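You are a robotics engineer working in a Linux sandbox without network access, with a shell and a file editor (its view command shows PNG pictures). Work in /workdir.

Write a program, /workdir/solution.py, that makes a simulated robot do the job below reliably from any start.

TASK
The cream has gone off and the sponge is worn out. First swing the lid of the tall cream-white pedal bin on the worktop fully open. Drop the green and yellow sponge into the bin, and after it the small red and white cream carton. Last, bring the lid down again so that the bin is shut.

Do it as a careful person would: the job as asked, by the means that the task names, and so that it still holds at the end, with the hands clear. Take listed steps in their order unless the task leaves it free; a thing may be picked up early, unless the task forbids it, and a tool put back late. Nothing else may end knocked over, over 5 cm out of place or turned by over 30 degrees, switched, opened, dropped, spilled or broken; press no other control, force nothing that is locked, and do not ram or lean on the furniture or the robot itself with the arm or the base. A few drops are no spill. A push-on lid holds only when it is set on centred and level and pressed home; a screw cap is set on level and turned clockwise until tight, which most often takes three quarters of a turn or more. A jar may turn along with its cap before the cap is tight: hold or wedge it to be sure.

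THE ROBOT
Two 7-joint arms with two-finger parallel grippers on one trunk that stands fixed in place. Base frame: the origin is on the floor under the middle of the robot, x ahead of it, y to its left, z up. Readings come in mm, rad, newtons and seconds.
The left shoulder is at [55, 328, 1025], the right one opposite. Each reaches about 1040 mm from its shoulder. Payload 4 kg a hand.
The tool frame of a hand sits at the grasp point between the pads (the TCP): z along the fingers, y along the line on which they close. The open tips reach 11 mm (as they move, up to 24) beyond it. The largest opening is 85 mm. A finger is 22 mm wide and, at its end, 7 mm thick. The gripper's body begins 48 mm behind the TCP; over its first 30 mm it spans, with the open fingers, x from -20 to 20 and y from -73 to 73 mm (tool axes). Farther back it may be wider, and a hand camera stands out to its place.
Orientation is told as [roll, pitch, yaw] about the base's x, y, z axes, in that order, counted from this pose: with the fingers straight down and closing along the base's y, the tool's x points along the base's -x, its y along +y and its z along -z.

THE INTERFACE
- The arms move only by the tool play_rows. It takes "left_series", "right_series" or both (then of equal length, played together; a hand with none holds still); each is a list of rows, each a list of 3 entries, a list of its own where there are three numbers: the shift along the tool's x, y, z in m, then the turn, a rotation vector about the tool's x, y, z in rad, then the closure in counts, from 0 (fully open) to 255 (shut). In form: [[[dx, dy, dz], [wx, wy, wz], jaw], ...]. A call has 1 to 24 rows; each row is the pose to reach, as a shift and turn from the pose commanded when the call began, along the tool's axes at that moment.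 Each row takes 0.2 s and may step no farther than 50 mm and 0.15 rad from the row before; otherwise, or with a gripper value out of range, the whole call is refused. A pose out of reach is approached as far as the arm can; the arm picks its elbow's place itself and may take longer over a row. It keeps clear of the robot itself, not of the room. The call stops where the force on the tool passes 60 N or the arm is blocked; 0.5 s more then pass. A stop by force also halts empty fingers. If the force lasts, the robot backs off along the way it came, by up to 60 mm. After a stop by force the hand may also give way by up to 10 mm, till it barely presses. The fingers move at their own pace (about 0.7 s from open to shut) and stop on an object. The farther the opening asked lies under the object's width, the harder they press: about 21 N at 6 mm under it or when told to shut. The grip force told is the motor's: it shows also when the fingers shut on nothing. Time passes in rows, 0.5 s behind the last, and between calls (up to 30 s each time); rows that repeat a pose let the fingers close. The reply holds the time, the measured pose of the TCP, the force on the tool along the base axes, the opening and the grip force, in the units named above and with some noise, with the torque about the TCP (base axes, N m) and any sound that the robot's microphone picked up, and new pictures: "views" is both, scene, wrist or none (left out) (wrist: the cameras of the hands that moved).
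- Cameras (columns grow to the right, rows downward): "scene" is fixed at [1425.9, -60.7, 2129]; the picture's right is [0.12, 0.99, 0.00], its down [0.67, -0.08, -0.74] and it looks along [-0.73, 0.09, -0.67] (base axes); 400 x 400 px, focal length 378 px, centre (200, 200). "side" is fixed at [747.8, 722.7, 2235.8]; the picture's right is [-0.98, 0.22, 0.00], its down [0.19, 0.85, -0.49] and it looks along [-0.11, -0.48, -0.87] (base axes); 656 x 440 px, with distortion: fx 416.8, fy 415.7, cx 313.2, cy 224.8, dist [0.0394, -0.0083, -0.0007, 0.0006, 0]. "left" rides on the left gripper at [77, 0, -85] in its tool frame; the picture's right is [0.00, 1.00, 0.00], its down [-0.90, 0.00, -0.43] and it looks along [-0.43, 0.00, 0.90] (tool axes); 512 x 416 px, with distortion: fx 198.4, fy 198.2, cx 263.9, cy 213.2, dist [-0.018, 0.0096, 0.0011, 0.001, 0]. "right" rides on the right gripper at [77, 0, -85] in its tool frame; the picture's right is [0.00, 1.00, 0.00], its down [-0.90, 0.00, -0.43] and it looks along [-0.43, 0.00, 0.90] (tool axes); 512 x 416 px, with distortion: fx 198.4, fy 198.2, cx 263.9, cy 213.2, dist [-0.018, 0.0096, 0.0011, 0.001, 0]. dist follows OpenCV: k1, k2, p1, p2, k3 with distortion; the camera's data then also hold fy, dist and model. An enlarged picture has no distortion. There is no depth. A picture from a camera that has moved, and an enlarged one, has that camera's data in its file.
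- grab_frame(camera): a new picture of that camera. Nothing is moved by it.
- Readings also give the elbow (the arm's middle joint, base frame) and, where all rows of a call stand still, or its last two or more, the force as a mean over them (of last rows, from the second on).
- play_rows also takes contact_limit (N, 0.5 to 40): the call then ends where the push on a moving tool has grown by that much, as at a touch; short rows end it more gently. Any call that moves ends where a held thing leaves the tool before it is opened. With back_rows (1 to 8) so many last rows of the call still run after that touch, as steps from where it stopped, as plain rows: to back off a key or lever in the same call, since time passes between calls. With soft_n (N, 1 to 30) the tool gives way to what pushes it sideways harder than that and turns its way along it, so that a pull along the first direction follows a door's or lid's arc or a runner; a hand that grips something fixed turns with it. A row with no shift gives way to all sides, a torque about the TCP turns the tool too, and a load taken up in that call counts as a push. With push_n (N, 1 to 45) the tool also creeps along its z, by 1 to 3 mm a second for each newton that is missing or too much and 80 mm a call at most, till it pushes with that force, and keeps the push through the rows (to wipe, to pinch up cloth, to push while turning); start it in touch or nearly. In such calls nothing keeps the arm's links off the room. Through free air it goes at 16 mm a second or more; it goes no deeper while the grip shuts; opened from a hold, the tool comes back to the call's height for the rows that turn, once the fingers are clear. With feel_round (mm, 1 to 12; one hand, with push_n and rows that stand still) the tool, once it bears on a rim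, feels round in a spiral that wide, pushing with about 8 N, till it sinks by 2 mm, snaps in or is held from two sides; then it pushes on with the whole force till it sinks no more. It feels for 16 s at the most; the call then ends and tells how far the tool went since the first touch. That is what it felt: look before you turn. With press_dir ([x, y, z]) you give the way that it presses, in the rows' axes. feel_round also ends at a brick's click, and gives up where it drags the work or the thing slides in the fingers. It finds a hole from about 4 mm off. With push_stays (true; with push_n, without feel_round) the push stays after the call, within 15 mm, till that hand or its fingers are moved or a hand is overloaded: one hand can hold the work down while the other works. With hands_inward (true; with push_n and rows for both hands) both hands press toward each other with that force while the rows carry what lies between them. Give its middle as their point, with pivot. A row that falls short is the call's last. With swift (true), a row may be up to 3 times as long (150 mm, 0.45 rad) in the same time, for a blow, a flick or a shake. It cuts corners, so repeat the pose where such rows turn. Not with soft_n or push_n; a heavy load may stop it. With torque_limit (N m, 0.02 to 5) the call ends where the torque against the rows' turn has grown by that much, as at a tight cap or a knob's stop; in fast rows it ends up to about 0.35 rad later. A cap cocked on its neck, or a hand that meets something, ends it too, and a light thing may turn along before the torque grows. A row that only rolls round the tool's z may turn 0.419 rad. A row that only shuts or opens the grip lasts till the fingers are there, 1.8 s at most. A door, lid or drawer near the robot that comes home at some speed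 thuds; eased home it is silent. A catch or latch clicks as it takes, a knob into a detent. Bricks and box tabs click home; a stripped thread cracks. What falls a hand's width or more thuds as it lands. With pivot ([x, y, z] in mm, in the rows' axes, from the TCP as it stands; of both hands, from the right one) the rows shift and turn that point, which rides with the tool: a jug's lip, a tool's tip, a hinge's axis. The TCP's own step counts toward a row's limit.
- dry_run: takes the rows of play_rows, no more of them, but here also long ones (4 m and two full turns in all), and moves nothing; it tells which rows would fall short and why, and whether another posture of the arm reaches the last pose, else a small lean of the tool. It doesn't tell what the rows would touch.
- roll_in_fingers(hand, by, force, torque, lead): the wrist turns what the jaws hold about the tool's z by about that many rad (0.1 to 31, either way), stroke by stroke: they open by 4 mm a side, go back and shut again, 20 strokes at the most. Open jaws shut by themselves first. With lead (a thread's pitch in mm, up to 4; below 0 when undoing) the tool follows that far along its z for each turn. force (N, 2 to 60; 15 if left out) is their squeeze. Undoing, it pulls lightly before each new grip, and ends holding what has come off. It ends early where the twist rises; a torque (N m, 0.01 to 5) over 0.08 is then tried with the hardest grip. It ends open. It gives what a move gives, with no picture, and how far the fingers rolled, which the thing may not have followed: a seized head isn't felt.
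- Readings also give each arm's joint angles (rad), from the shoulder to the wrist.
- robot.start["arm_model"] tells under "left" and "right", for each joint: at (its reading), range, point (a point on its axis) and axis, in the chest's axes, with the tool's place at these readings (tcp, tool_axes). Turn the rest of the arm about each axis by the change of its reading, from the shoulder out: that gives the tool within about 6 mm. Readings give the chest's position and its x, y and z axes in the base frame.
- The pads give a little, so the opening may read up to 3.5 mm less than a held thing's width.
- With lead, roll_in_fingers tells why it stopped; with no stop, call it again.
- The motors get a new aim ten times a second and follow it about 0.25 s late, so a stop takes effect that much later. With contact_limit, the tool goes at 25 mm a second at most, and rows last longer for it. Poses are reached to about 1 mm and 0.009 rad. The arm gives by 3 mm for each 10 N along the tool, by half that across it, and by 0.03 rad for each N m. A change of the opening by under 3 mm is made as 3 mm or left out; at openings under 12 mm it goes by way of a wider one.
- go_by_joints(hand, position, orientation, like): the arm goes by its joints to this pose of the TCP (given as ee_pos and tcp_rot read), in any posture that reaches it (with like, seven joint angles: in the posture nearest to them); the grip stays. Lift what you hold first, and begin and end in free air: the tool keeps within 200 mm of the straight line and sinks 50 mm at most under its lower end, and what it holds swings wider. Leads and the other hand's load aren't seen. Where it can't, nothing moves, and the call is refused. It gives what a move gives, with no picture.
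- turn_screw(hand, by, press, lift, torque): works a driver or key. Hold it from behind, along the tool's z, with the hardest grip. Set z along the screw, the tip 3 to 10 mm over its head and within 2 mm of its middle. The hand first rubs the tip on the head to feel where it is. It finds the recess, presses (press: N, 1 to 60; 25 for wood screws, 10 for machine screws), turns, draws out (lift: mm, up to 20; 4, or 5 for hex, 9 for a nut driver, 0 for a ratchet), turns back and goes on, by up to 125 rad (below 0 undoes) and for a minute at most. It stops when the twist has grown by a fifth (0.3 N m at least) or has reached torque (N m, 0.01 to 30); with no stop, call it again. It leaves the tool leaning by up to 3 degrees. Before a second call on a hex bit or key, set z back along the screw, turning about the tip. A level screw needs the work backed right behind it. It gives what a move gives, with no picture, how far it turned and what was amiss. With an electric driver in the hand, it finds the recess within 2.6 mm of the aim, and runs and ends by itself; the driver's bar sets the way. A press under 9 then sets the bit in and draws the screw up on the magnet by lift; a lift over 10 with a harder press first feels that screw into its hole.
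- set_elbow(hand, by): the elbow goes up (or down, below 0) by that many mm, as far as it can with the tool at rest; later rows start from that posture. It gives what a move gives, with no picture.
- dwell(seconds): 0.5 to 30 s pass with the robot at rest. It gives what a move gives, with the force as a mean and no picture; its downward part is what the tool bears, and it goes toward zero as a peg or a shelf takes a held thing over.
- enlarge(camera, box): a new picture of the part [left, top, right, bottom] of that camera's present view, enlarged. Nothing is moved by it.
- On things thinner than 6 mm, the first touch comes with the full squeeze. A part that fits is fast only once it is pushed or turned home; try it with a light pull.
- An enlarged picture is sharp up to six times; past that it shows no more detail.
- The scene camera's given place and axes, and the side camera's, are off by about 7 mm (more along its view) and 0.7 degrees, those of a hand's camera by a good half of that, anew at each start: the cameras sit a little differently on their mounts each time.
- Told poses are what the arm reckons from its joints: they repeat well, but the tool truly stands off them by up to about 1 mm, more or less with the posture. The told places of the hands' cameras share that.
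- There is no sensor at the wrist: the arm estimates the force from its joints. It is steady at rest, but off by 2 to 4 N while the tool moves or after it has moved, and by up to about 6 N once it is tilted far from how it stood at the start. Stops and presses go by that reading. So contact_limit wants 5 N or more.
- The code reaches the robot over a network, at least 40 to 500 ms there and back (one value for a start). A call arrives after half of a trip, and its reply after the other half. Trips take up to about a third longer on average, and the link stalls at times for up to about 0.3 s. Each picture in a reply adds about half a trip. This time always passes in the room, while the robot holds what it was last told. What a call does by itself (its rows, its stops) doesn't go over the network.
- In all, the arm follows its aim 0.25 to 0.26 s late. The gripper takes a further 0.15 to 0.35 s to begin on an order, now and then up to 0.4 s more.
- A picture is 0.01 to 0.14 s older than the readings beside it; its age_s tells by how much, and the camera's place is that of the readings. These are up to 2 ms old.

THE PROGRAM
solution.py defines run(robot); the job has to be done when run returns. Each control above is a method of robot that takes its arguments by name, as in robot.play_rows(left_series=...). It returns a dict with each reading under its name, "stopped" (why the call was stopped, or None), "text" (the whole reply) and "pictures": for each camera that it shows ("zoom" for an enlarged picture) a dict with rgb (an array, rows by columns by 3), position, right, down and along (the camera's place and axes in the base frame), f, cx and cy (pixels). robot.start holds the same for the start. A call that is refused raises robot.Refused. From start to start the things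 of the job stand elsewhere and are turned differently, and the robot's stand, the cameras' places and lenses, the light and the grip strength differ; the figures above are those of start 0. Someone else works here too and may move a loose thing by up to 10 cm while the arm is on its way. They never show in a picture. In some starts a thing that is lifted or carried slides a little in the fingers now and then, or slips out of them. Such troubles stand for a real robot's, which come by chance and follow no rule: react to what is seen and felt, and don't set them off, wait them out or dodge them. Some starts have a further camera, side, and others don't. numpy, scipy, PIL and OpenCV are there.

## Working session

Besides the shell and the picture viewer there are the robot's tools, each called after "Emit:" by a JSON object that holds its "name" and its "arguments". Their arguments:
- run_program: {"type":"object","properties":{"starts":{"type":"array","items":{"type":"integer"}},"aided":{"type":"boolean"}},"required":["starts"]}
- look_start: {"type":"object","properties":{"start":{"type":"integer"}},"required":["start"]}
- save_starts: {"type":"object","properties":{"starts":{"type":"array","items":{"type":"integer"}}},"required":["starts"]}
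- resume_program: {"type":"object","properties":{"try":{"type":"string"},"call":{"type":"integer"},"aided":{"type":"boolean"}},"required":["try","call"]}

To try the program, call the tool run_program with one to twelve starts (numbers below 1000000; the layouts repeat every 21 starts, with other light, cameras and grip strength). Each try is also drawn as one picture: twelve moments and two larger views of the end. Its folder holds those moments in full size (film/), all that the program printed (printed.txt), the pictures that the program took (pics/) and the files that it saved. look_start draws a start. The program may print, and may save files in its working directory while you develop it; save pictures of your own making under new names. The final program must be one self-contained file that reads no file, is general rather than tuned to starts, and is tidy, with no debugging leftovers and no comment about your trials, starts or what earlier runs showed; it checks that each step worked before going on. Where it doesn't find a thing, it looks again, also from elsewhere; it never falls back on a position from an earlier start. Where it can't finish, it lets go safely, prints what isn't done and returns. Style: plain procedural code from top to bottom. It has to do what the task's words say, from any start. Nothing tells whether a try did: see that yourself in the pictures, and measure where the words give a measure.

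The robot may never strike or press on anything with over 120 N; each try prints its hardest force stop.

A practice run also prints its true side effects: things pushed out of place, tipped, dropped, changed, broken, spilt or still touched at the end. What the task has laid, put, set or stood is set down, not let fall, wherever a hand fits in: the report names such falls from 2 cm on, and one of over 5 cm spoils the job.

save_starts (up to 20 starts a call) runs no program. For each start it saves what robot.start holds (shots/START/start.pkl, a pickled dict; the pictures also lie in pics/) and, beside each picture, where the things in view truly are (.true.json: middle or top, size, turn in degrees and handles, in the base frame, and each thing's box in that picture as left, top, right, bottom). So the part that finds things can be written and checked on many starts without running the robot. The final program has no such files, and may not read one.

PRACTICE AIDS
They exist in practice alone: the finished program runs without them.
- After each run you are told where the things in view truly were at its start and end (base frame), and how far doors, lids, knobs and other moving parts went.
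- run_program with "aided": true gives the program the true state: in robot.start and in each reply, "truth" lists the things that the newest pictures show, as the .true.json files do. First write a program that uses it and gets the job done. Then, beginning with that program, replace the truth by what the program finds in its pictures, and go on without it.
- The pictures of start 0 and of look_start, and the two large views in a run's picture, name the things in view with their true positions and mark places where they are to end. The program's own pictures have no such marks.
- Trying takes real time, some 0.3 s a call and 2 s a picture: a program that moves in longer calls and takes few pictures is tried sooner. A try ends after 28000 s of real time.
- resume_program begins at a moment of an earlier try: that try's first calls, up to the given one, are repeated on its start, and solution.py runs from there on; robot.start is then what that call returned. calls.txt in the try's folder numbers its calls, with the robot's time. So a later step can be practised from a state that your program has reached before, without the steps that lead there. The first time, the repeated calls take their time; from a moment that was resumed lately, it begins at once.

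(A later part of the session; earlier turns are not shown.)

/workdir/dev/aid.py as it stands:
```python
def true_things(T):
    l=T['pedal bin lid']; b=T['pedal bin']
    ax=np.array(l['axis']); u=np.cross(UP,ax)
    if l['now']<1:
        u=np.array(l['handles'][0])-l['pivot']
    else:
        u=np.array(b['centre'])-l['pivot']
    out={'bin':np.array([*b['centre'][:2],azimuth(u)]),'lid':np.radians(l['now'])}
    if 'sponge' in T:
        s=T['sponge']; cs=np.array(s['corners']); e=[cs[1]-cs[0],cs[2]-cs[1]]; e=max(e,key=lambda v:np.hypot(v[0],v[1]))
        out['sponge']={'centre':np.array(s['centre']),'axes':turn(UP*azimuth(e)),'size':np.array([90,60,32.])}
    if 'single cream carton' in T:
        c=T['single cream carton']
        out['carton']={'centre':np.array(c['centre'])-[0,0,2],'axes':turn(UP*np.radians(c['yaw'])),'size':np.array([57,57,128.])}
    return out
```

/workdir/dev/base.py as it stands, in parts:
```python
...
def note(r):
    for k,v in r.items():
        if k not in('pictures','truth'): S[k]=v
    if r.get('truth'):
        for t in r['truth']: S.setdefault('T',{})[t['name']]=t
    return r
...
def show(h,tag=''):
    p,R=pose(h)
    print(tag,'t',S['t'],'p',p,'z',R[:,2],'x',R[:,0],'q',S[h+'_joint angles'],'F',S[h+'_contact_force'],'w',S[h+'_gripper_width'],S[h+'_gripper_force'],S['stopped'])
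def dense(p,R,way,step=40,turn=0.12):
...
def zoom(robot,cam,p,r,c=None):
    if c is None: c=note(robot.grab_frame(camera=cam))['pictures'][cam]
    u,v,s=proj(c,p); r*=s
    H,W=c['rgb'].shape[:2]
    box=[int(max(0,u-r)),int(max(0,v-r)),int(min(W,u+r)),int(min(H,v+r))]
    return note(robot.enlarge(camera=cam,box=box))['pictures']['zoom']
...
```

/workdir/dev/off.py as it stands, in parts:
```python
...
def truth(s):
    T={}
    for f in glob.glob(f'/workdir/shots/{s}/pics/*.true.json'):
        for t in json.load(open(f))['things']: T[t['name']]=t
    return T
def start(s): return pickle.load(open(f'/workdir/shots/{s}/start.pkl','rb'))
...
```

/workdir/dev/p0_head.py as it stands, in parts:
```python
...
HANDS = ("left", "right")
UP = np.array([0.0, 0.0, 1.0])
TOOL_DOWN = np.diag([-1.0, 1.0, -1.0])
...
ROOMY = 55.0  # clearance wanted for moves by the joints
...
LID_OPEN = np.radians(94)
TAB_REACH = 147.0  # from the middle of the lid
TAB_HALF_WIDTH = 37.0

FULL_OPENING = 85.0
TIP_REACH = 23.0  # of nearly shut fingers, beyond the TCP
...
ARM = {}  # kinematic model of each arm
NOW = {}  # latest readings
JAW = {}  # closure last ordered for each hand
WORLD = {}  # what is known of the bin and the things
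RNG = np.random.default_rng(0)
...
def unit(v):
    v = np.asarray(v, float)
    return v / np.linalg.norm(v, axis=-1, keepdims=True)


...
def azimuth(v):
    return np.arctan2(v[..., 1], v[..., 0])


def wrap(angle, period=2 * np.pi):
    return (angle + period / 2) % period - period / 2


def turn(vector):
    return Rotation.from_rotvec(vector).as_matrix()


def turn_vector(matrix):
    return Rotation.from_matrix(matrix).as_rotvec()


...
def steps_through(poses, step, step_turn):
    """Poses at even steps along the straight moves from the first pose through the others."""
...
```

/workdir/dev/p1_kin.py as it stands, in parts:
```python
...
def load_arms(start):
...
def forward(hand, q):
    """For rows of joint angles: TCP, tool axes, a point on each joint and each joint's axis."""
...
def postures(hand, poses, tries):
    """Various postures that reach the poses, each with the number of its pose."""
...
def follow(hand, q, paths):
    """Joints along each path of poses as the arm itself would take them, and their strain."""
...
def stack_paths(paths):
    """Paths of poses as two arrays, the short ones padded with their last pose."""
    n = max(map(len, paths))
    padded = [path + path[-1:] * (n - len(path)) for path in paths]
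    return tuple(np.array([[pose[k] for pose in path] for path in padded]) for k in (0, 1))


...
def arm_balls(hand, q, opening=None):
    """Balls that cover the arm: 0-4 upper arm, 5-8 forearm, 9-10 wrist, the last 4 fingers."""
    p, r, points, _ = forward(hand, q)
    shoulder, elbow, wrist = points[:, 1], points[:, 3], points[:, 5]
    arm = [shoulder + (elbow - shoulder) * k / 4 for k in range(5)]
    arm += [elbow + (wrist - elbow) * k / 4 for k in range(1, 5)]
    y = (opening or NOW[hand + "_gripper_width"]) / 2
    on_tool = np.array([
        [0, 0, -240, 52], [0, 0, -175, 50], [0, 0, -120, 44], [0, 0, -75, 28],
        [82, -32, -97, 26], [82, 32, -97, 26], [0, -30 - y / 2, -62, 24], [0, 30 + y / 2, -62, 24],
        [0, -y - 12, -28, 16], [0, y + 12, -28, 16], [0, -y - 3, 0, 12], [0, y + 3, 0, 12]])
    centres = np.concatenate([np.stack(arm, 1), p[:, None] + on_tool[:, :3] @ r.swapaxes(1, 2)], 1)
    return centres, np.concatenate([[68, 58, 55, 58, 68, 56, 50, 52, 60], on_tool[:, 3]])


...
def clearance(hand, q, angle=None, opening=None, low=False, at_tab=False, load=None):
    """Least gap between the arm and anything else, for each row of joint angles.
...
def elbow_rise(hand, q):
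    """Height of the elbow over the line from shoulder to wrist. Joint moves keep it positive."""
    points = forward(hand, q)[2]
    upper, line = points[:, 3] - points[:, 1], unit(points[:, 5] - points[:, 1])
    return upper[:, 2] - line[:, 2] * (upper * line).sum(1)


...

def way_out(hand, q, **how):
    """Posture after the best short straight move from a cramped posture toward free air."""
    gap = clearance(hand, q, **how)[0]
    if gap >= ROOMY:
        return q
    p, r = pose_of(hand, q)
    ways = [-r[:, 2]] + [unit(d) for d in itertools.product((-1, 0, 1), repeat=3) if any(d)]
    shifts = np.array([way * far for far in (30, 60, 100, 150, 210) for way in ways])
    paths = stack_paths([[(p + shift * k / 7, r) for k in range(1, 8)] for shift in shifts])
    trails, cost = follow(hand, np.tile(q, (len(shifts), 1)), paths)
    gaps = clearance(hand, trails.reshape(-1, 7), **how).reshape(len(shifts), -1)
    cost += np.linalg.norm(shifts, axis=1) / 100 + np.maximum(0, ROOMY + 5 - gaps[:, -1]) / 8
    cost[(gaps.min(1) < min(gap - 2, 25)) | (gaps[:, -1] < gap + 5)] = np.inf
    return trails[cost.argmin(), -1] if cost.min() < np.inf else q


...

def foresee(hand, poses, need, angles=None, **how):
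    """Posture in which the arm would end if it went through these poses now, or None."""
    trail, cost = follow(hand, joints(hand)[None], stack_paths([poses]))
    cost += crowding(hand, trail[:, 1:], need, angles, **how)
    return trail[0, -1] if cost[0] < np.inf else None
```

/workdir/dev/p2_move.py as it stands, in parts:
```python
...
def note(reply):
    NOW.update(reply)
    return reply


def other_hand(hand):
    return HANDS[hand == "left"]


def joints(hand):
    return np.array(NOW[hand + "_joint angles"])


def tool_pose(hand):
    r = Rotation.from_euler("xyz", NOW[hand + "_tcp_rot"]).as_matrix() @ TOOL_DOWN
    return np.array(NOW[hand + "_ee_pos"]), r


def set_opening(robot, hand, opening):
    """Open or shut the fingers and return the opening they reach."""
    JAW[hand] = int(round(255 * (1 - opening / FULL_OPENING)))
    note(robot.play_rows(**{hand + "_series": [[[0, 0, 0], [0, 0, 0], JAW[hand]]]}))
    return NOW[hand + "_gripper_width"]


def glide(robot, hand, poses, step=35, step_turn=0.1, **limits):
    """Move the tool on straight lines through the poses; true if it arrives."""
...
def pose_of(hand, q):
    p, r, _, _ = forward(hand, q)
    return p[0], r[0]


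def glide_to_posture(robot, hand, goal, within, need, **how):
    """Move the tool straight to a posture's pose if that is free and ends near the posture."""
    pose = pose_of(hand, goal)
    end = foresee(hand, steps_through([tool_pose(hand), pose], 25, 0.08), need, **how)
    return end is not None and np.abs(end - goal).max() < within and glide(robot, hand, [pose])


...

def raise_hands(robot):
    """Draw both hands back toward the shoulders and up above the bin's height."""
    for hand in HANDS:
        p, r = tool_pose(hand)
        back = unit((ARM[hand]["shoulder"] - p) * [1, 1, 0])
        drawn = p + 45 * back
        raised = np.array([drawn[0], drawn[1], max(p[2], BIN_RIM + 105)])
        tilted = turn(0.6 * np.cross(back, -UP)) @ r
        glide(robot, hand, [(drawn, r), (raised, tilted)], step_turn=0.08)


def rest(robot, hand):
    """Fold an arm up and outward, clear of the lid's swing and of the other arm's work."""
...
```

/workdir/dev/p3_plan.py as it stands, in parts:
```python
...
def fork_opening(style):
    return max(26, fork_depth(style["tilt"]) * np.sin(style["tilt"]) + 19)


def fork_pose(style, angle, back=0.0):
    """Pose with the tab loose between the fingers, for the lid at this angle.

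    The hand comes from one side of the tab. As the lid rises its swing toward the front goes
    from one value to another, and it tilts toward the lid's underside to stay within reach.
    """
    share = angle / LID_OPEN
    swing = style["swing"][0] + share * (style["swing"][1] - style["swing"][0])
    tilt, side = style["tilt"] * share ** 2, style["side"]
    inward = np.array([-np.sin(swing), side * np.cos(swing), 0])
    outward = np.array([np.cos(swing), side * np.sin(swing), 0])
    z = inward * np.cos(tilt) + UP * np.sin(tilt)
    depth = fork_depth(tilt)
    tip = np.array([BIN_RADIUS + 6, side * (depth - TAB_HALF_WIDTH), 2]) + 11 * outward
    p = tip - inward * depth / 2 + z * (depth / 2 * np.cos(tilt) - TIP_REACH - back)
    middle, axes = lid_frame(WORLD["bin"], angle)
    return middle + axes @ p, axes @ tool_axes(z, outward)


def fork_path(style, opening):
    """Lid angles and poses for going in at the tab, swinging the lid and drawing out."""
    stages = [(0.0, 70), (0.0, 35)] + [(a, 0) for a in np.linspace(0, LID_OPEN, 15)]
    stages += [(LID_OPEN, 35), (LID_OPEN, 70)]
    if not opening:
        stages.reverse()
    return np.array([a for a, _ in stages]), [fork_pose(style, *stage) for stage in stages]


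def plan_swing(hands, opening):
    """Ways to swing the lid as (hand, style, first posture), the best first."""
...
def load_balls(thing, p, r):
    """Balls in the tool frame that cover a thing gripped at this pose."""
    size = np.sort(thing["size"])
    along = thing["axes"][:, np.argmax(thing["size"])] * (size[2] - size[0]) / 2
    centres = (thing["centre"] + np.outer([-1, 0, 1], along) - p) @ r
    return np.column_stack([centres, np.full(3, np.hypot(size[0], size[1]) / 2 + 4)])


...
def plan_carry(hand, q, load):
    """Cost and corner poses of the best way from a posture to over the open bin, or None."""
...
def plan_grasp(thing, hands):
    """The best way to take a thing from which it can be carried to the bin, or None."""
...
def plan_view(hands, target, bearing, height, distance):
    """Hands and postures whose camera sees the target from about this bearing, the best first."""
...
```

```bash
cd /workdir; cut -c1-220 runs/007_start4/printed.txt | head -12; tail -5 runs/007_start4/calls.txt | cut -c1-250; grep -h -E "GBJ|fail|MOVED|False|^lid" runs/007_*/printed.txt | cut -c1-260
```

```text
raised 5.3 [ 328.   334.9 1350.2] [-1.22 -0.46 -0.29  1.29 -0.61  1.82 -2.5 ] F [2.0, -0.8, -0.6] w 85.3 0.0 None []
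raised 5.3 [ 327.4 -334.4 1350.6] [-1.32 -0.47 -0.3   1.29 -0.67  1.86 -2.45] F [-0.2, -1.7, -0.5] w 85.3 0.1 None []
view 21.5 [ 430.4  271.6 1363.5] [-0.16 -0.24  0.33  1.57 -0.95  1.42  1.22] F [0.1, -1.4, -1.4] w 85.3 0.1 None []
view 38.4 [ 449.5 -239.3 1363.5] [-1.31 -0.2  -0.57  1.52 -1.21  1.66  1.36] F [0.3, -2.1, -2.1] w 85.3 0.1 None []
left {'side': 1, 'swing': array([0., 0.]), 'tilt': np.float64(0.0)} [ 0.67  0.62 -0.75  1.53  2.05  1.48 -0.4 ]
open 26 48.2 [ 430.4  271.6 1363.6] [-0.16 -0.24  0.33  1.57 -0.95  1.42  1.22] F [-0.3, -0.5, -1.5] w 26.5 0.2 None []
pre 61.4 [ 575.  -113.  1250.7] [ 0.67  0.62 -0.75  1.53  2.05  1.48 -0.4 ] F [1.4, -2.9, -3.1] w 26.5 0.0 None []
True
in 65.3 [ 646.7 -113.4 1250.9] [ 0.6   0.69 -0.73  1.4   2.11  1.35 -0.35] F [0.1, -2.4, -1.6] w 26.5 0.0 None []
True
arc 74.2 [ 653.7  139.7 1514.4] [-0.34  0.18 -1.13  1.25  1.48  0.75 -1.16] F [2.1, -2.9, -1.9] w 26.5 0.1 None []
True
52 107.5 s grab_frame
53 109.3 s play_rows
54 110.9 s dwell
55 111.0 s grab_frame
56 114.0 s play_rows
lid 94.0 [667.  126.    2.9]
GBJ right [-0.11  0.14 -0.6   1.31 -0.38  0.62  0.6 ] want [-0.49  0.59 -1.39  1.17 -0.06  0.11  0.48] got [-0.47  0.54 -1.28  1.17 -0.67  0.14  1.01] elbow want [ 257. -448. 1378.] got [243.0, -435.0, 1389.0] clear 72 dt 2.4 None
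lid -0.0 [667.   126.     2.89]
lid 91.4 [465.   516.    -0.71]
lid -0.0 [464.   516.    -0.71]
lid 91.60000000000001 [688.   25.   -1.6]
REST failed 114.0 [ 718.7  -19.9 1339.4] [-1.94 -0.65 -2.1   0.96  0.23  0.66 -0.81] F [1.1, -2.8, -1.6] w 85.3 0.1 None []
lid 94.0 [657.    59.     1.76]
lid -0.0 [657.    59.     1.75]
GBJ refused right [ 0.98  0.14  0.28  0.75 -0.2   1.73  1.66] -> [ 0.51  0.77  0.14  0.19 -1.08  1.55  0.85] it found no way there; nothing moved
GBJ refused left [-0.59 -0.41  0.77  1.56  0.26  0.84  0.84] -> [-0.22 -0.6   1.04  1.87  1.25 -0.15  0.55] it found no way there; nothing moved
GBJ refused left [-0.59 -0.41  0.77  1.56  0.26  0.84  0.84] -> [-0.22 -0.6   1.04  1.87  1.25 -0.15  0.55] it found no way there; nothing moved
GBJ refused left [-0.59 -0.41  0.77  1.56  0.26  0.84  0.84] -> [-0.22 -0.6   1.04  1.87  1.25 -0.15  0.55] it found no way there; nothing moved
travel failed 38.5 [  29.4  800.  1345.5] [-0.59 -0.41  0.77  1.56  0.26  0.84  0.84] F [-0.4, -1.0, -0.7] w 34.0 0.0 None []
lid 94.0 [496.   562.    -2.32]
GBJ left [-1.12  0.05  0.18  1.59  0.53  0.66 -1.78] want [-0.47 -0.01  0.88  1.71 -0.02  1.61 -1.75] got [-1.1   0.01  0.24  1.7  -0.03  1.61 -1.75] elbow want [  56.  337. 1446.] got [57.0, 335.8, 1445.9] clear 70 dt 3.6 None
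GBJ left [-1.1   0.01  0.24  1.7  -0.03  1.61 -1.75] want [-0.47 -0.01  0.88  1.71 -0.02  1.61 -1.75] got [-1.1   0.01  0.24  1.69 -0.04  1.61 -1.75] elbow want [  56.  337. 1446.] got [57.1, 337.0, 1446.1] clear 70 dt 2.5 None
GBJ left [-1.1   0.01  0.24  1.69 -0.04  1.61 -1.75] want [-0.47 -0.01  0.88  1.71 -0.02  1.61 -1.75] got [-1.1   0.01  0.24  1.69 -0.04  1.61 -1.75] elbow want [  56.  337. 1446.] got [57.1, 337.0, 1446.1] clear 70 dt 2.5 None
travel failed 91.4 [ 131.4  584.7 1100.5] [-1.1   0.01  0.24  1.69 -0.04  1.61 -1.75] F [-0.3, 1.9, -0.7] w 84.8 0.2 None []
lid -0.0 [496.   562.    -2.32]
GBJ refused right [ 0.45 -0.56  1.03  1.33  0.66  0.42  0.62] -> [ 0.58 -0.66  1.35  1.37  1.44 -0.65  0.71] it found no way there; nothing moved
GBJ refused right [ 0.45 -0.56  1.03  1.33  0.66  0.42  0.62] -> [ 0.65 -0.6   1.39  1.42  1.22 -0.37  0.55] it found no way there; nothing moved
lid 94.0 [ 573.   -472.      2.45]
lid -0.0 [ 573.   -472.      2.45]
```

View /workdir/runs/007_start4/film.png

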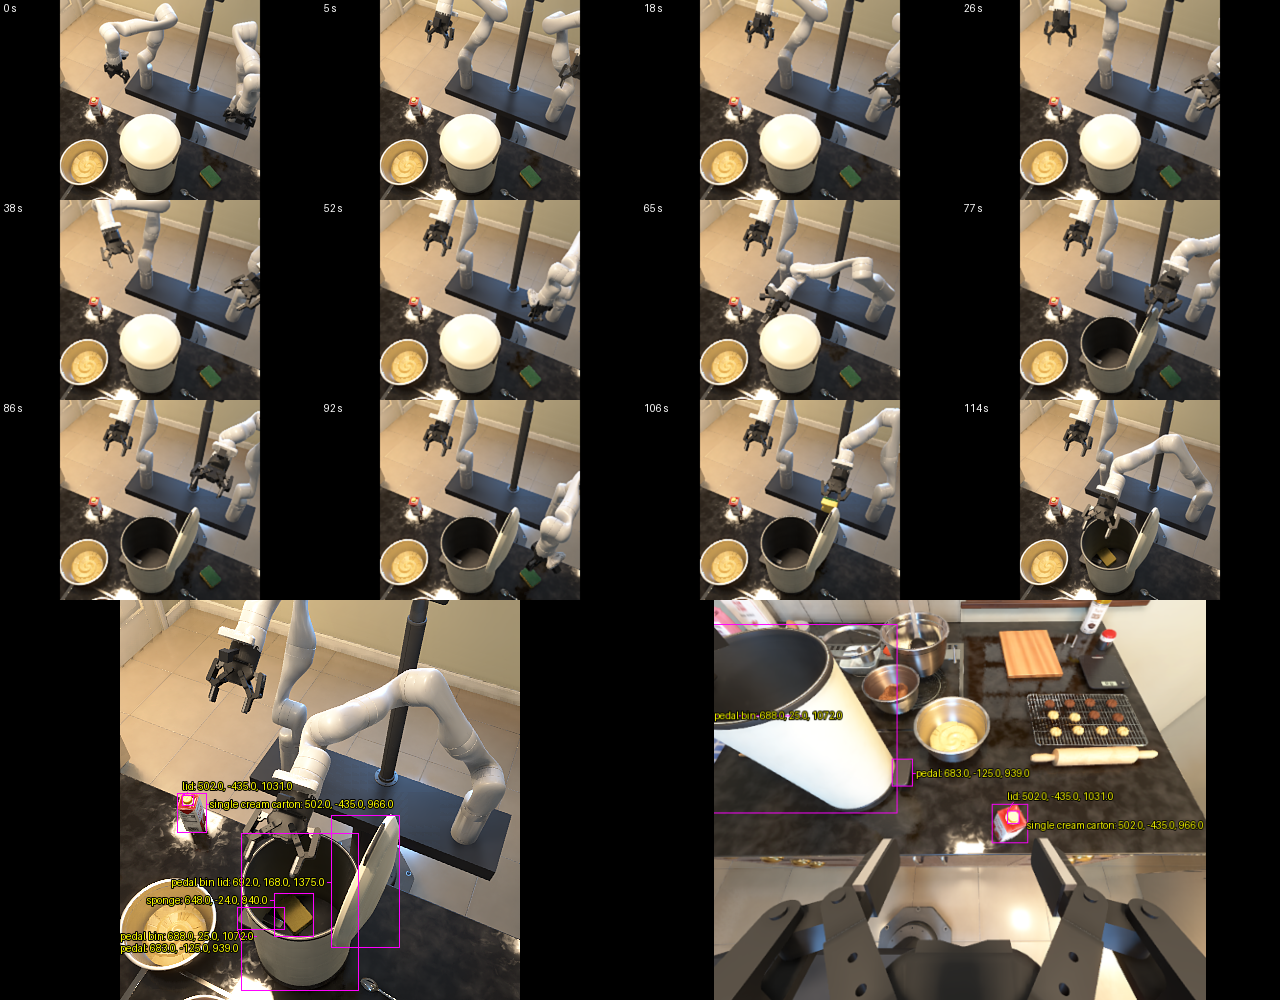

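```bash
cd /workdir/dev; cat > t5.py <<'E'
import time,sys
for f in ('p0_head','p1_kin','p2_move','p3_plan','aid'): exec(open(f+'.py').read())
import off
np.set_printoptions(precision=2,suppress=True,linewidth=200)
cases=[(8,'right',[0.98,0.14,0.28,0.75,-0.2,1.73,1.66],[0.51,0.77,0.14,0.19,-1.08,1.55,0.85]),
(8,'left',[-0.59,-0.41,0.77,1.56,0.26,0.84,0.84],[-0.22,-0.6,1.04,1.87,1.25,-0.15,0.55]),
(9,'right',[0.45,-0.56,1.03,1.33,0.66,0.42,0.62],[0.58,-0.66,1.35,1.37,1.44,-0.65,0.71]),
(9,'right',[0.45,-0.56,1.03,1.33,0.66,0.42,0.62],[0.65,-0.6,1.39,1.42,1.22,-0.37,0.55])]
for s,h,a,b in cases:
    st=off.start(s); load_arms(st); note(st)
    W=true_things(off.truth(s)); WORLD.update(bin=W['bin'],lid=0.0)
    q=np.linspace(a,b,5)
    print(s,h,'clear',clearance(h,q),'rise',elbow_rise(h,q)); print(forward(h,q)[0].round().tolist()); print(forward(h,q)[2][:,3].round().tolist())
print(ARM['left']['range'])
E
python3 t5.py; cut -c1-200 ../runs/007_start8/printed.txt | head -16
```

```text
8 right clear [101.41  98.19 123.85 179.09 243.25] rise [57.68 56.3  50.37 40.01 25.51]
[[358.0, 22.0, 1375.0], [388.0, 96.0, 1371.0], [426.0, 154.0, 1367.0], [472.0, 193.0, 1364.0], [523.0, 207.0, 1365.0]]
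[[98.0, -283.0, 1441.0], [145.0, -239.0, 1427.0], [200.0, -208.0, 1402.0], [260.0, -192.0, 1368.0], [319.0, -191.0, 1326.0]]
8 left clear [ 82.81  90.98 102.99 118.77 139.49] rise [79.4  83.58 88.21 93.2  98.45]
[[27.0, 800.0, 1348.0], [-3.0, 836.0, 1375.0], [-1.0, 859.0, 1404.0], [34.0, 865.0, 1426.0], [95.0, 848.0, 1431.0]]
[[-80.0, 245.0, 1412.0], [-103.0, 250.0, 1404.0], [-126.0, 259.0, 1395.0], [-148.0, 271.0, 1386.0], [-169.0, 287.0, 1375.0]]
9 right clear [250.18 250.15 250.12 250.09 250.05] rise [46.53 51.2  56.69 63.   70.07]
[[277.0, -850.0, 1556.0], [249.0, -873.0, 1608.0], [236.0, -868.0, 1647.0], [239.0, -841.0, 1665.0], [256.0, -799.0, 1656.0]]
[[-133.0, -433.0, 1384.0], [-137.0, -444.0, 1379.0], [-141.0, -455.0, 1373.0], [-144.0, -466.0, 1367.0], [-146.0, -477.0, 1361.0]]
9 right clear [250.18 250.14 250.08 250.02 249.94] rise [46.53 55.46 65.1  75.43 86.36]
[[277.0, -850.0, 1556.0], [270.0, -874.0, 1579.0], [272.0, -883.0, 1596.0], [284.0, -878.0, 1606.0], [305.0, -861.0, 1603.0]]
[[-133.0, -433.0, 1384.0], [-131.0, -444.0, 1382.0], [-127.0, -456.0, 1380.0], [-123.0, -468.0, 1378.0], [-119.0, -479.0, 1376.0]]
[[-3.05 -2.2  -3.05  0.03 -3.05 -2.04 -3.05]
 [ 3.05  2.2   3.05  2.53  3.05  2.04  3.05]]
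raised 5.3 [ 158.4  613.2 1350. ] [-1.06 -0.32  0.09  1.28  0.07  1.59 -1.97] F [-1.2, 1.1, -1.1] w 85.1 0.1 None []
raised 5.3 [ 327.4 -333.9 1350.6] [ 1.36 -0.49  0.3   1.31  0.72  1.9   2.45] F [2.0, -0.6, 0.2] w 85.1 0.0 None []
view 19.2 [ 257.   550.4 1376.9] [-0.96 -0.21  0.5   1.26 -0.74  1.83  1.13] F [-1.4, 0.9, 0.0] w 85.1 0.0 None []
GBJ refused right [ 0.98  0.14  0.28  0.75 -0.2   1.73  1.66] -> [ 0.51  0.77  0.14  0.19 -1.08  1.55  0.85] it found no way there; nothing moved
view 26.4 [ 524.   205.4 1362. ] [ 0.49  0.78  0.01  0.16 -0.95  1.55  0.83] F [2.6, -1.3, -0.6] w 85.1 0.1 None []
left {'side': 1, 'swing': array([ 0.44, -0.21]), 'tilt': np.float64(0.5235987755982988)} [ 0.19 -0.77  1.27  2.22  2.17 -1.06  0.31]
open 34 34.5 [ 256.9  550.4 1376.9] [-0.96 -0.21  0.5   1.26 -0.74  1.83  1.13] F [-0.2, 0.2, -0.3] w 34.0 0.1 None []
GBJ refused left [-0.59 -0.41  0.77  1.56  0.26  0.84  0.84] -> [-0.22 -0.6   1.04  1.87  1.25 -0.15  0.55] it found no way there; nothing moved
GBJ refused left [-0.59 -0.41  0.77  1.56  0.26  0.84  0.84] -> [-0.22 -0.6   1.04  1.87  1.25 -0.15  0.55] it found no way there; nothing moved
GBJ refused left [-0.59 -0.41  0.77  1.56  0.26  0.84  0.84] -> [-0.22 -0.6   1.04  1.87  1.25 -0.15  0.55] it found no way there; nothing moved
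travel failed 38.5 [  29.4  800.  1345.5] [-0.59 -0.41  0.77  1.56  0.26  0.84  0.84] F [-0.4, -1.0, -0.7] w 34.0 0.0 None []
left {'side': 1, 'swing': array([ 0.44, -0.21]), 'tilt': np.float64(0.7330382858376184)} [-2.46  0.09 -0.75  2.17  1.92 -1.9   0.71]
open 42 40.5 [  29.   800.4 1345.3] [-0.59 -0.41  0.77  1.56  0.26  0.84  0.84] F [-1.3, -0.6, -0.2] w 41.9 0.1 None []
pre 52.8 [ 305.3  494.9 1250.9] [-2.39  0.08 -0.67  2.17  1.92 -1.91  0.71] F [-0.7, -0.3, 1.0] w 41.9 0.1 None []
True
in 56.7 [ 370.2  474.6 1251.6] [-2.26  0.01 -0.74  2.23  1.74 -1.77  0.69] F [-2.9, -1.1, 1.3] w 41.9 0.0 None []
```

```bash
cd /workdir/dev; python3 - <<'E'
import re
s=open('p1_kin.py').read()
a=s.index('def way_out('); b=s.index('def foresee(')
new='''def ways_out(hand, q, **how):
    """Roomy postures that a straight move of the tool reaches from q, and what each costs."""
    p, r = pose_of(hand, q)
    ways = [d for d in itertools.product((-1, 0, 1), repeat=3) if any(d)]
    ways = unit(ways + [-r[:, 2], (ARM[hand]["shoulder"] - p) * [1, 1, 0]])
    shifts = np.vstack([ways * far for far in (40, 90, 150, 230, 320)])
    paths = stack_paths([[(p + shift * k / 10, r) for k in range(1, 11)] for shift in shifts])
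    trails, cost = follow(hand, np.tile(q, (len(shifts), 1)), paths)
    gaps = clearance(hand, trails.reshape(-1, 7), **how).reshape(len(shifts), -1)
    cost += 0.3 + np.linalg.norm(shifts, axis=1) / 200 + np.maximum(0, 100 - gaps[:, -1]) / 40
    cost[(gaps.min(1) < np.minimum(gaps[:, 0] - 2, 25)) | (gaps[:, -1] < ROOMY)] = np.inf
    cost[elbow_rise(hand, trails[:, -1]) < 0] = np.inf
    best = [k for k in np.argsort(cost)[:20] if cost[k] < np.inf]
    return trails[best, -1], cost[best]


def find_route(hand, goal, barred, **how):
    """Steps (posture, by a straight move or not) of a free way to a posture, or None.

    Cramped places are left and entered on straight lines, the rest is done by the joints.
    No joint move passes near the barred postures.
    """
    ends = np.array([joints(hand), goal])
    end_gaps, end_rises = clearance(hand, ends, **how), elbow_rise(hand, ends)

    def is_free(q):
        away = np.abs(q[:, None] - ends).max(-1)
        need = np.minimum(ROOMY - 10, (end_gaps - 3 + 50 * away).min(1))
        rise = np.minimum(0, (end_rises - 15 + 40 * away).min(1))
        free = (clearance(hand, q, **how) >= need) & (elbow_rise(hand, q) >= rise)
        for posture in barred:
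            free &= np.abs(q - posture).max(1) > 0.2
        return free

    (exits, exit_cost), (porches, porch_cost) = (ways_out(hand, q, **how) for q in ends)
    first, last = (RNG.choice(np.vstack(group), 1500) for group in
                   ([ends[0], exits], [ends[1], porches]))
    samples = first + (last - first) * RNG.random((1500, 1))
    samples += RNG.normal(0, 1, samples.shape) * RNG.uniform(0.1, 0.9, (1500, 1))
    samples = np.clip(samples, *(ARM[hand]["range"] + [[0.3], [-0.3]]))
    nodes = np.vstack([ends, exits, porches, samples[is_free(samples)][:220]])
    weighted = nodes * [1.5, 1.5, 1.0, 1.2, 0.7, 0.7, 0.4]
    length = np.linalg.norm(weighted[:, None] - weighted, axis=-1) + 0.15
    length[0] += max(0, ROOMY - end_gaps[0]) / 3
    length[:, 1] += max(0, ROOMY - end_gaps[1]) / 3
    straight = {(0, 2 + k): cost for k, cost in enumerate(exit_cost)}
    straight.update({(2 + len(exits) + k, 1): cost for k, cost in enumerate(porch_cost)})
    for edge, cost in straight.items():
        length[edge] = cost
    free = set(straight)
    for _ in range(1500):
        distance, before = dijkstra(length, indices=0, return_predecessors=True)
        if not np.isfinite(distance[1]):
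            break
        edges = [(before[1], 1)]
        while edges[0][0] != 0:
            edges.insert(0, (before[edges[0][0]], edges[0][0]))
        for a, b in edges:
            if (a, b) not in free:
                count = int(np.linalg.norm(weighted[a] - weighted[b]) / 0.04) + 2
                if not is_free(np.linspace(nodes[a], nodes[b], count)).all():
                    length[a, b] = np.inf
                    break
                free.add((a, b))
        else:
            return [(nodes[b], (a, b) in straight) for a, b in edges]
    return None


'''
open('p1_kin.py','w').write(s[:a]+new+s[b:])
s=open('p2_move.py').read()
a=s.index('def glide_to_posture('); b=s.index('def raise_hands(')
new='''def glide_to_posture(robot, hand, goal, within, **how):
    """Move the tool straight to a posture's pose if that is free and ends near the posture."""
    need = min(25, clearance(hand, np.array([joints(hand), goal]), **how).min() - 6)
    pose = pose_of(hand, goal)
    end = foresee(hand, steps_through([tool_pose(hand), pose], 25, 0.08), need, **how)
    return end is not None and np.abs(end - goal).max() < within and glide(robot, hand, [pose])


def go_by_joints(robot, hand, goal, barred, **how):
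    """Go to a posture in short legs in joint space. A leg that goes wrong is barred."""
    first = joints(hand)
    for q in np.linspace(first, goal, int(np.abs(goal - first).max() / 1.1) + 2)[1:]:
        p, r = pose_of(hand, q)
        orientation = Rotation.from_matrix(r @ TOOL_DOWN).as_euler("xyz")
        try:
            note(robot.go_by_joints(hand=hand, position=p.tolist(),
                                    orientation=orientation.tolist(), like=q.tolist()))
        except robot.Refused:
            if not glide_to_posture(robot, hand, q, 0.35, **how):
                barred.append(joints(hand))
        if np.abs(joints(hand) - q).max() > 0.35:
            barred.append(q)
            return False
    return True


def travel(robot, hand, goal, **how):
    """Take the arm through free air to a posture; true if the tool gets to its pose."""
    barred = []
    for _ in range(5):
        if glide_to_posture(robot, hand, goal, 0.3, **how):
            return True
        route = find_route(hand, goal, barred, **how)
        if route is None:
            return False
        all(glide_to_posture(robot, hand, q, 0.8, **how) if straight
            else go_by_joints(robot, hand, q, barred, **how) for q, straight in route)
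        (p, r), (to_p, to_r) = tool_pose(hand), pose_of(hand, goal)
        if np.linalg.norm(p - to_p) < 10 and np.linalg.norm(turn_vector(r.T @ to_r)) < 0.05:
            return True
    return False


'''
open('p2_move.py','w').write(s[:a]+new+s[b:])
s=open('p3_plan.py').read()
s=s.replace('''    stages = [(0.0, 70), (0.0, 35)] + [(a, 0) for a in np.linspace(0, LID_OPEN, 15)]
    stages += [(LID_OPEN, 35), (LID_OPEN, 70)]
    if not opening:
''','''    stages = [(0.0, 70), (0.0, 35)] + [(a, 0) for a in np.linspace(0, LID_OPEN, 15)]
    stages += [(LID_OPEN, 35), (LID_OPEN, 70)]
    if opening:
        stages[-3:] = [(angle + FORK_PLAY, back) for angle, back in stages[-3:]]
    else:
''')
s=s.replace("return np.array([a for a, _ in stages]), [fork_pose","return np.minimum([a for a, _ in stages], LID_OPEN), [fork_pose")
s=s.replace("    share = angle / LID_OPEN\n","    share = min(angle / LID_OPEN, 1)\n")
open('p3_plan.py','w').write(s)
s=open('p0_head.py').read()
s=s.replace("TAB_HALF_WIDTH = 37.0\n","TAB_HALF_WIDTH = 37.0\nFORK_PLAY = np.radians(1.8)  # by which the lid lags behind the fingers that lift it\n")
open('p0_head.py','w').write(s)
E
cat > fake.py <<'E'
# kinematic stand-in for the robot
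import sys,time,copy
for f in ('p0_head','p1_kin','p2_move','p3_plan','aid'): exec(open(f+'.py').read())
import off
class Refused(Exception): pass
class Fake:
    Refused=Refused
    def __init__(s,n,seed):
        s.start=off.start(n); load_arms(s.start); s.rng=np.random.default_rng(seed)
        s.T=copy.deepcopy(off.truth(n)); s.start['truth']=list(s.T.values())
        if seed:
            W=true_things(s.T)
            for nm in ('sponge','single cream carton'):
                t=s.T[nm]
                while 1:
                    d=np.array([*s.rng.uniform(-70,70,2),0])
                    if np.linalg.norm((np.array(t['centre'])+d)[:2]-W['bin'][:2])>205: break
                a=s.rng.uniform(-.7,.7); c=np.array(t['centre'])
                if nm=='sponge': t['corners']=[(turn(UP*a)@(np.array(k)-c)+c+d).tolist() for k in t['corners']]
                else: t['yaw']+=np.degrees(a)
                t['centre']=(c+d).tolist()
        s.q={h:np.array(s.start[h+'_joint angles']) for h in HANDS}; s.w={h:85. for h in HANDS}; s.t=0; s.n=0
    def reply(s):
        r={'t':s.t,'stopped':None,'text':'','truth':list(s.T.values()),'pictures':{}}; s.n+=1
        for h in HANDS:
            p,R=pose_of(h,s.q[h])
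            r.update({h+'_ee_pos':p,h+'_tcp_rot':Rotation.from_matrix(R@TOOL_DOWN).as_euler('xyz'),h+'_joint angles':s.q[h].copy(),h+'_gripper_width':s.w[h],h+'_gripper_force':0,h+'_contact_force':[0,0,0],h+'_elbow':[0,0,0]})
        return r
    def play_rows(s,left_series=None,right_series=None,**k):
        for h,rows in (('left',left_series),('right',right_series)):
            if rows:
                p,R=pose_of(h,s.q[h])
                path=[(p+R@np.array(d)*1000,R@turn(w)) for d,w,_ in rows]
                s.q[h]=follow(h,s.q[h][None],stack_paths([path]))[0][0,-1]; s.w[h]=85*(1-rows[-1][2]/255); s.t+=.2*len(rows)+1.2
        return s.reply()
    def go_by_joints(s,hand,position,orientation,like):
        if s.rng.random()<0.05: raise Refused('no')
        s.q[hand]=np.array(like); s.t+=3; return s.reply()
    def dwell(s,seconds): return s.reply()
    def grab_frame(s,camera): return s.reply()
E
cat > m_aided.py <<'E'
import json
np.set_printoptions(precision=2,suppress=True,linewidth=200)
TRUE={}
SHOT=[]
LOG=open('log.txt','w')
def log(*a): print(*a,file=LOG,flush=True)
def warn(*a): log(*a); print(*a)
def snap(robot,cam,tag,zoom=None):
    r=note(robot.grab_frame(camera=cam))
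    for t in r.get('truth',[]): TRUE[t['name']]=t
    if not r['pictures']: return true_things(TRUE)
    SHOT.append(dict(tag=tag,cam=cam,T=dict(TRUE),seen=[t['name'] for t in r.get('truth',[])],q={h:joints(h).tolist() for h in HANDS},w={h:NOW[h+'_gripper_width'] for h in HANDS}))
    c=r['pictures'][cam]
    if zoom is not None:
        d=zoom[0]-c['position']; z=d@c['along']; u=c['cx']+c['f']*(d@c['right'])/z; v=c['cy']+c['f']*(d@c['down'])/z; k=zoom[1]*c['f']/z
        H,W=c['rgb'].shape[:2]
        try:
            robot.enlarge(camera=cam,box=[int(max(0,u-k)),int(max(0,v-k)),int(min(W,u+k)),int(min(H,v+k))])
            SHOT.append(dict(SHOT[-1],tag=tag+'_zoom'))
        except robot.Refused as e: log(e)
    json.dump(SHOT,open('shots.json','w'))
    return true_things(TRUE)
def say(tag,h):
    extra=[l for l in NOW['text'].split('\n') if not l.startswith(('left_','right_','chest','t:','left joints allow','right joints allow'))]
    (warn if 'fail' in tag or 'False' in tag or NOW['stopped'] else log)(tag,h,NOW['t'],tool_pose(h)[0],joints(h),'F',NOW[h+'_contact_force'],'w',NOW[h+'_gripper_width'],NOW[h+'_gripper_force'],NOW['stopped'],extra)
def park(robot,hand):
    if not rest(robot,hand): say('REST failed',hand)
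def swing(robot,opening,hands):
  for k in range(3):
    for hand,style,q in plan_swing(hands,opening)[k:k+1]:
        log(hand,style,q)
        set_opening(robot,hand,fork_opening(style))
        if not travel(robot,hand,q): say('travel failed',hand); continue
        say('pre',hand)
        WORLD['bin']=snap(robot,hand,'prefork%d'%opening)['bin']
        ang,poses=fork_path(style,opening)
        if foresee(hand,poses,8,ang,opening=45,at_tab=True) is None: say('foresee failed',hand); continue
        say('in %s'%glide(robot,hand,poses[:3],step=15,contact_limit=12),hand)
        say('arc %s'%glide(robot,hand,poses[3:-3],step=14),hand)
        say('end %s'%glide(robot,hand,poses[-3:-2],step=2.5),hand)
        say('out %s'%glide(robot,hand,poses[-2:],step=15),hand)
        W=snap(robot,hand,'postfork%d'%opening); WORLD['lid']=LID_OPEN*opening
        log('lid',np.degrees(W['lid']),W['bin'])
        set_opening(robot,hand,85)
        return hand
def bin_it(robot,name,last):
    for k in range(5):
        thing=true_things(TRUE)[name]
        g=plan_grasp(thing,[last])
        if g is None or (thing['centre'][1]>0)!=(last=='left'):
            park(robot,last); g=plan_grasp(thing,HANDS)
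        if g is None: warn('no grasp',name,thing['centre']); continue
        hand=last=g['hand']
        if not travel(robot,hand,g['posture']): say('travel failed',hand); continue
        say('hover',hand)
        new=snap(robot,hand,name+'_hover',(thing['centre'],90))[name]
        if np.linalg.norm(new['centre']-thing['centre'])>5: warn('MOVED',thing['centre'],new['centre']); continue
        p,r=g['p'],g['r']
        glide(robot,hand,[(p-r[:,2]*70,r)])
        new=snap(robot,hand,name+'_near')[name]
        if np.linalg.norm(new['centre']-thing['centre'])>5:
            warn('MOVED late',thing['centre'],new['centre']); glide(robot,hand,[(p-r[:,2]*g['back'],r)]); continue
        say('down %s'%glide(robot,hand,[(p,r)],contact_limit=12),hand)
        new=snap(robot,hand,name+'_at')[name]
        if np.linalg.norm(new['centre']-thing['centre'])>5: warn('MOVED very late',thing['centre'],new['centre'])
        set_opening(robot,hand,38 if name=='sponge' else 0); say('grip',hand)
        say('lift %s'%glide(robot,hand,[(p+50*UP,r)],step=15),hand)
        c=plan_carry(hand,joints(hand),load_balls(thing,p,r))
        if not c: warn('no carry')
        ok=glide(robot,hand,c[1] if c else g['carry']); say('carried %s'%ok,hand)
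        snap(robot,hand,name+'_over')
        if not ok:
            snap(robot,'scene','slip'); set_opening(robot,hand,85); continue
        set_opening(robot,hand,85); say('drop',hand)
        snap(robot,hand,name+'_dropped')
        return hand
    return last
def spy(robot):
    real=robot.go_by_joints
    def go(**kw):
        h=kw['hand']; q0=joints(h); t0=NOW['t']
        try: r=real(**kw)
        except robot.Refused as e:
            log('GBJ refused',h,q0,'->',np.array(kw['like']),e); raise
        q=np.array(r[h+'_joint angles']); d=np.abs(q-kw['like']).max()
        if d>0.3 or r['stopped']: log('GBJ',h,q0,'want',np.array(kw['like']),'got',q,'elbow want',forward(h,np.array(kw['like']))[2][0,3].round(),'got',r[h+'_elbow'],'clear %.0f'%clearance(h,np.array(kw['like']))[0],'dt %.1f'%(r['t']-t0),r['stopped'])
        return r
    robot.go_by_joints=go
def run(robot):
    spy(robot)
    note(robot.start); load_arms(robot.start); JAW.update(left=0,right=0)
    for t in robot.start['truth']: TRUE[t['name']]=t
    WORLD.update(bin=None,lid=0.0)
    top=np.array([*true_things(TRUE)['bin'][:2],1200])
    raise_hands(robot); say('raised','left'); say('raised','right')
    snap(robot,'scene','scene',(top,220))
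    for hand,sg in (('left',-1),('right',1)):
        for h,q in plan_view([hand],top,azimuth(-top)+sg*0.8,0.6,480):
            if travel(robot,h,q): break
            say('view failed',h)
        say('view',hand)
        W=snap(robot,hand,'survey',(top+40*UP,190))
    WORLD['bin']=W['bin']
    plans=plan_swing(HANDS,True)
    park(robot,other_hand(plans[0][0]))
    opener=last=swing(robot,True,[plans[0][0]])
    snap(robot,'scene','opened',(top+120*UP,260))
    for name in ('sponge','carton'):
        last=bin_it(robot,name,last)
    for h,q in plan_view([last],top+80*UP,WORLD['bin'][2]+0.6*wrap(azimuth(-top)-WORLD['bin'][2]),0.55,480):
        if travel(robot,h,q): break
        say('view2 failed',h)
    WORLD['bin']=snap(robot,last,'survey_open',(top+140*UP,220))['bin']
    if last!=opener: park(robot,last)
    last=swing(robot,False,[opener])
    if last is None: warn('NOT SHUT'); return
    park(robot,last)
    snap(robot,'scene','end',(top,220))
E
cat > t6.py <<'E'
exec(open('fake.py').read()); exec(open('m_aided.py').read())
seed=int(sys.argv[1])
for n in map(int,sys.argv[2:]) if sys.argv[2:] else range(21):
    t=time.time(); R=Fake(n,seed); TRUE.clear()
    try: run(R)
    except Exception as e:
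        import traceback; traceback.print_exc()
    print(n,'sim %.0f calls %d real %.0f'%(R.t,R.n,time.time()-t),flush=True)
E
export OMP_NUM_THREADS=1 OPENBLAS_NUM_THREADS=1; (timeout 560 python3 t6.py 0 > f0.txt 2>&1 &  timeout 560 python3 t6.py 1 > f1.txt 2>&1; wait); cut -c1-200 f0.txt | tr '\n' ';' ; echo; cut -c1-200 f1.txt | tr '\n' ';'
```

```text
travel failed left 140.20000000000005 [ 369.07  328.71 1330.45] [ 0.  -0.5  0.   1.6  0.   1.2  0. ] F [0, 0, 0] w 26.000000000000004 0 None [''];0 sim 175 calls 83 real 20;view failed left 15.8 [ 431.57  306.53 1471.82] [ 0.13 -0.15  0.49  0.97 -0.62  1.61 -0.88] F [0, 0, 0] w 85.0 0 None [''];1 sim 182 calls 86 real 25;2 sim 165 calls 79 real 24;view failed right 15.600000000000001 [ 329.5  -332.43 1350.89] [ 1.68 -0.55  0.31  1.31  0.88  2.04  2.28] F [0, 0, 0] w 85.0 0 None [''];view2 failed left 108.4 [ 447.8   507.92 1377.96] [ 0.02 -0.47  0.18  1.85 -2.49 -0.52  2.56] F [0, 0, 0] w 85.0 0 None [''];view2 failed left 108.4 [ 447.8   507.92 1377.96] [ 0.02 -0.47  0.18  1.85 -2.49 -0.52  2.56] F [0, 0, 0] w 85.0 0 None [''];3 sim 156 calls 76 real 26;4 sim 166 calls 80 real 22;5 sim 154 calls 75 real 10;travel failed right 108.40000000000003 [ 369.23 -328.57 1330.59] [ 0.  -0.5  0.   1.6  0.   1.2  0. ] F [0, 0, 0] w 85.0 0 None [''];6 sim 180 calls 85 real 33;7 sim 173 calls 83 real 15;view failed right 17.2 [ 329.47 -331.7  1350.9 ] [ 1.69 -0.55  0.31  1.31  0.88  2.04  2.28] F [0, 0, 0] w 85.0 0 None [''];foresee failed left 131.4 [ 502.42  701.07 1516.99] [ 1.35 -0.72  1.5   0.79 -0.27  1.12  0.81] F [0, 0, 0] w 34.333333333333336 0 None [''];foresee failed left 134.20000000000002 [ 502.42  701.07 1516.99] [ 1.35 -0.72  1.5   0.79 -0.27  1.12  0.81] F [0, 0, 0] w 34.333333333333336 0 None [''];8 sim 167 calls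 84 real 8;9 sim 154 calls 75 real 5;travel failed right 39.199999999999996 [ 453.38 -189.06 1450.13] [ 0.85  0.03  1.07  0.81 -0.75  1.77  0.71] F [0, 0, 0] w 26.000000000000004 0 None [''];travel failed right 40.599999999999994 [ 453.38 -189.06 1450.13] [ 0.85  0.03  1.07  0.81 -0.75  1.77  0.71] F [0, 0, 0] w 26.000000000000004 0 None [''];10 sim 156 calls 77 real 21;11 sim 167 calls 80 real 14;12 sim 172 calls 82 real 6;13 sim 174 calls 82 real 12;14 sim 181 calls 85 real 10;15 sim 167 calls 79 real 15;16 sim 172 calls 83 real 13;REST failed left 93.00000000000001 [ 669.86   27.07 1387.49] [-2.06 -0.61 -1.45  0.88 -1.26  1.24  0.47] F [0, 0, 0] w 85.0 0 None [''];17 sim 176 calls 82 real 27;travel failed left 78.20000000000003 [ 641.75 -111.89 1493.96] [-1.75 -1.09 -0.94  0.92 -1.03  0.6  -0.23] F [0, 0, 0] w 85.0 0 None [''];18 sim 188 calls 87 real 27;19 sim 160 calls 78 real 7;Traceback (most recent call last):;  File "/workdir/dev/t6.py", line 5, in <module>;    try: run(R);         ~~~^^^;  File "<string>", line 109, in run;  File "<string>", line 49, in bin_it;  File "<string>", line 159, in plan_grasp;  File "<string>", line 51, in postures;KeyError: None;20 sim 37 calls 17 real 3;
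0 sim 173 calls 81 real 8;1 sim 163 calls 78 real 8;2 sim 163 calls 78 real 19;travel failed left 120.4 [ 436.94  220.07 1299.  ] [-1.76 -0.98 -1.5   1.06  0.39  1.73 -1.26] F [0, 0, 0] w 26.000000000000004 0 None [''];travel failed left 121.80000000000001 [ 436.94  220.07 1299.  ] [-1.76 -0.98 -1.5   1.06  0.39  1.73 -1.26] F [0, 0, 0] w 26.000000000000004 0 None [''];travel failed left 123.20000000000002 [ 436.94  220.07 1299.  ] [-1.76 -0.98 -1.5   1.06  0.39  1.73 -1.26] F [0, 0, 0] w 26.000000000000004 0 None [''];NOT SHUT;3 sim 123 calls 62 real 40;view failed left 17.200000000000003 [ 447.57  305.36 1447.47] [ 0.13 -0.01  0.6   0.83 -0.72  1.8  -0.11] F [0, 0, 0] w 85.0 0 None [''];4 sim 155 calls 75 real 14;5 sim 171 calls 80 real 14;6 sim 155 calls 75 real 11;7 sim 171 calls 81 real 12;view failed right 17.200000000000003 [ 329.47 -331.7  1350.9 ] [ 1.69 -0.55  0.31  1.31  0.88  2.04  2.28] F [0, 0, 0] w 85.0 0 None [''];8 sim 164 calls 79 real 7;9 sim 154 calls 76 real 5;no grasp carton [ 528.81 -128.34  964.  ];no grasp carton [ 528.81 -128.34  964.  ];no grasp carton [ 528.81 -128.34  964.  ];no grasp carton [ 528.81 -128.34  964.  ];no grasp carton [ 528.81 -128.34  964.  ];10 sim 141 calls 64 real 83;11 sim 166 calls 79 real 10;12 sim 170 calls 81 real 6;13 sim 169 calls 79 real 11;14 sim 168 calls 80 real 7;15 sim 172 calls 81 real 10;16 sim 164 calls 78 real 10;travel failed left 60.4 [ 393.36   61.99 1337.6 ] [-0.12 -0.59 -0.73  2.14  1.78  0.18 -0.6 ] F [0, 0, 0] w 26.000000000000004 0 None [''];17 sim 190 calls 88 real 15;18 sim 155 calls 75 real 6;19 sim 161 calls 78 real 7;20 sim 175 calls 81 real 10;
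```

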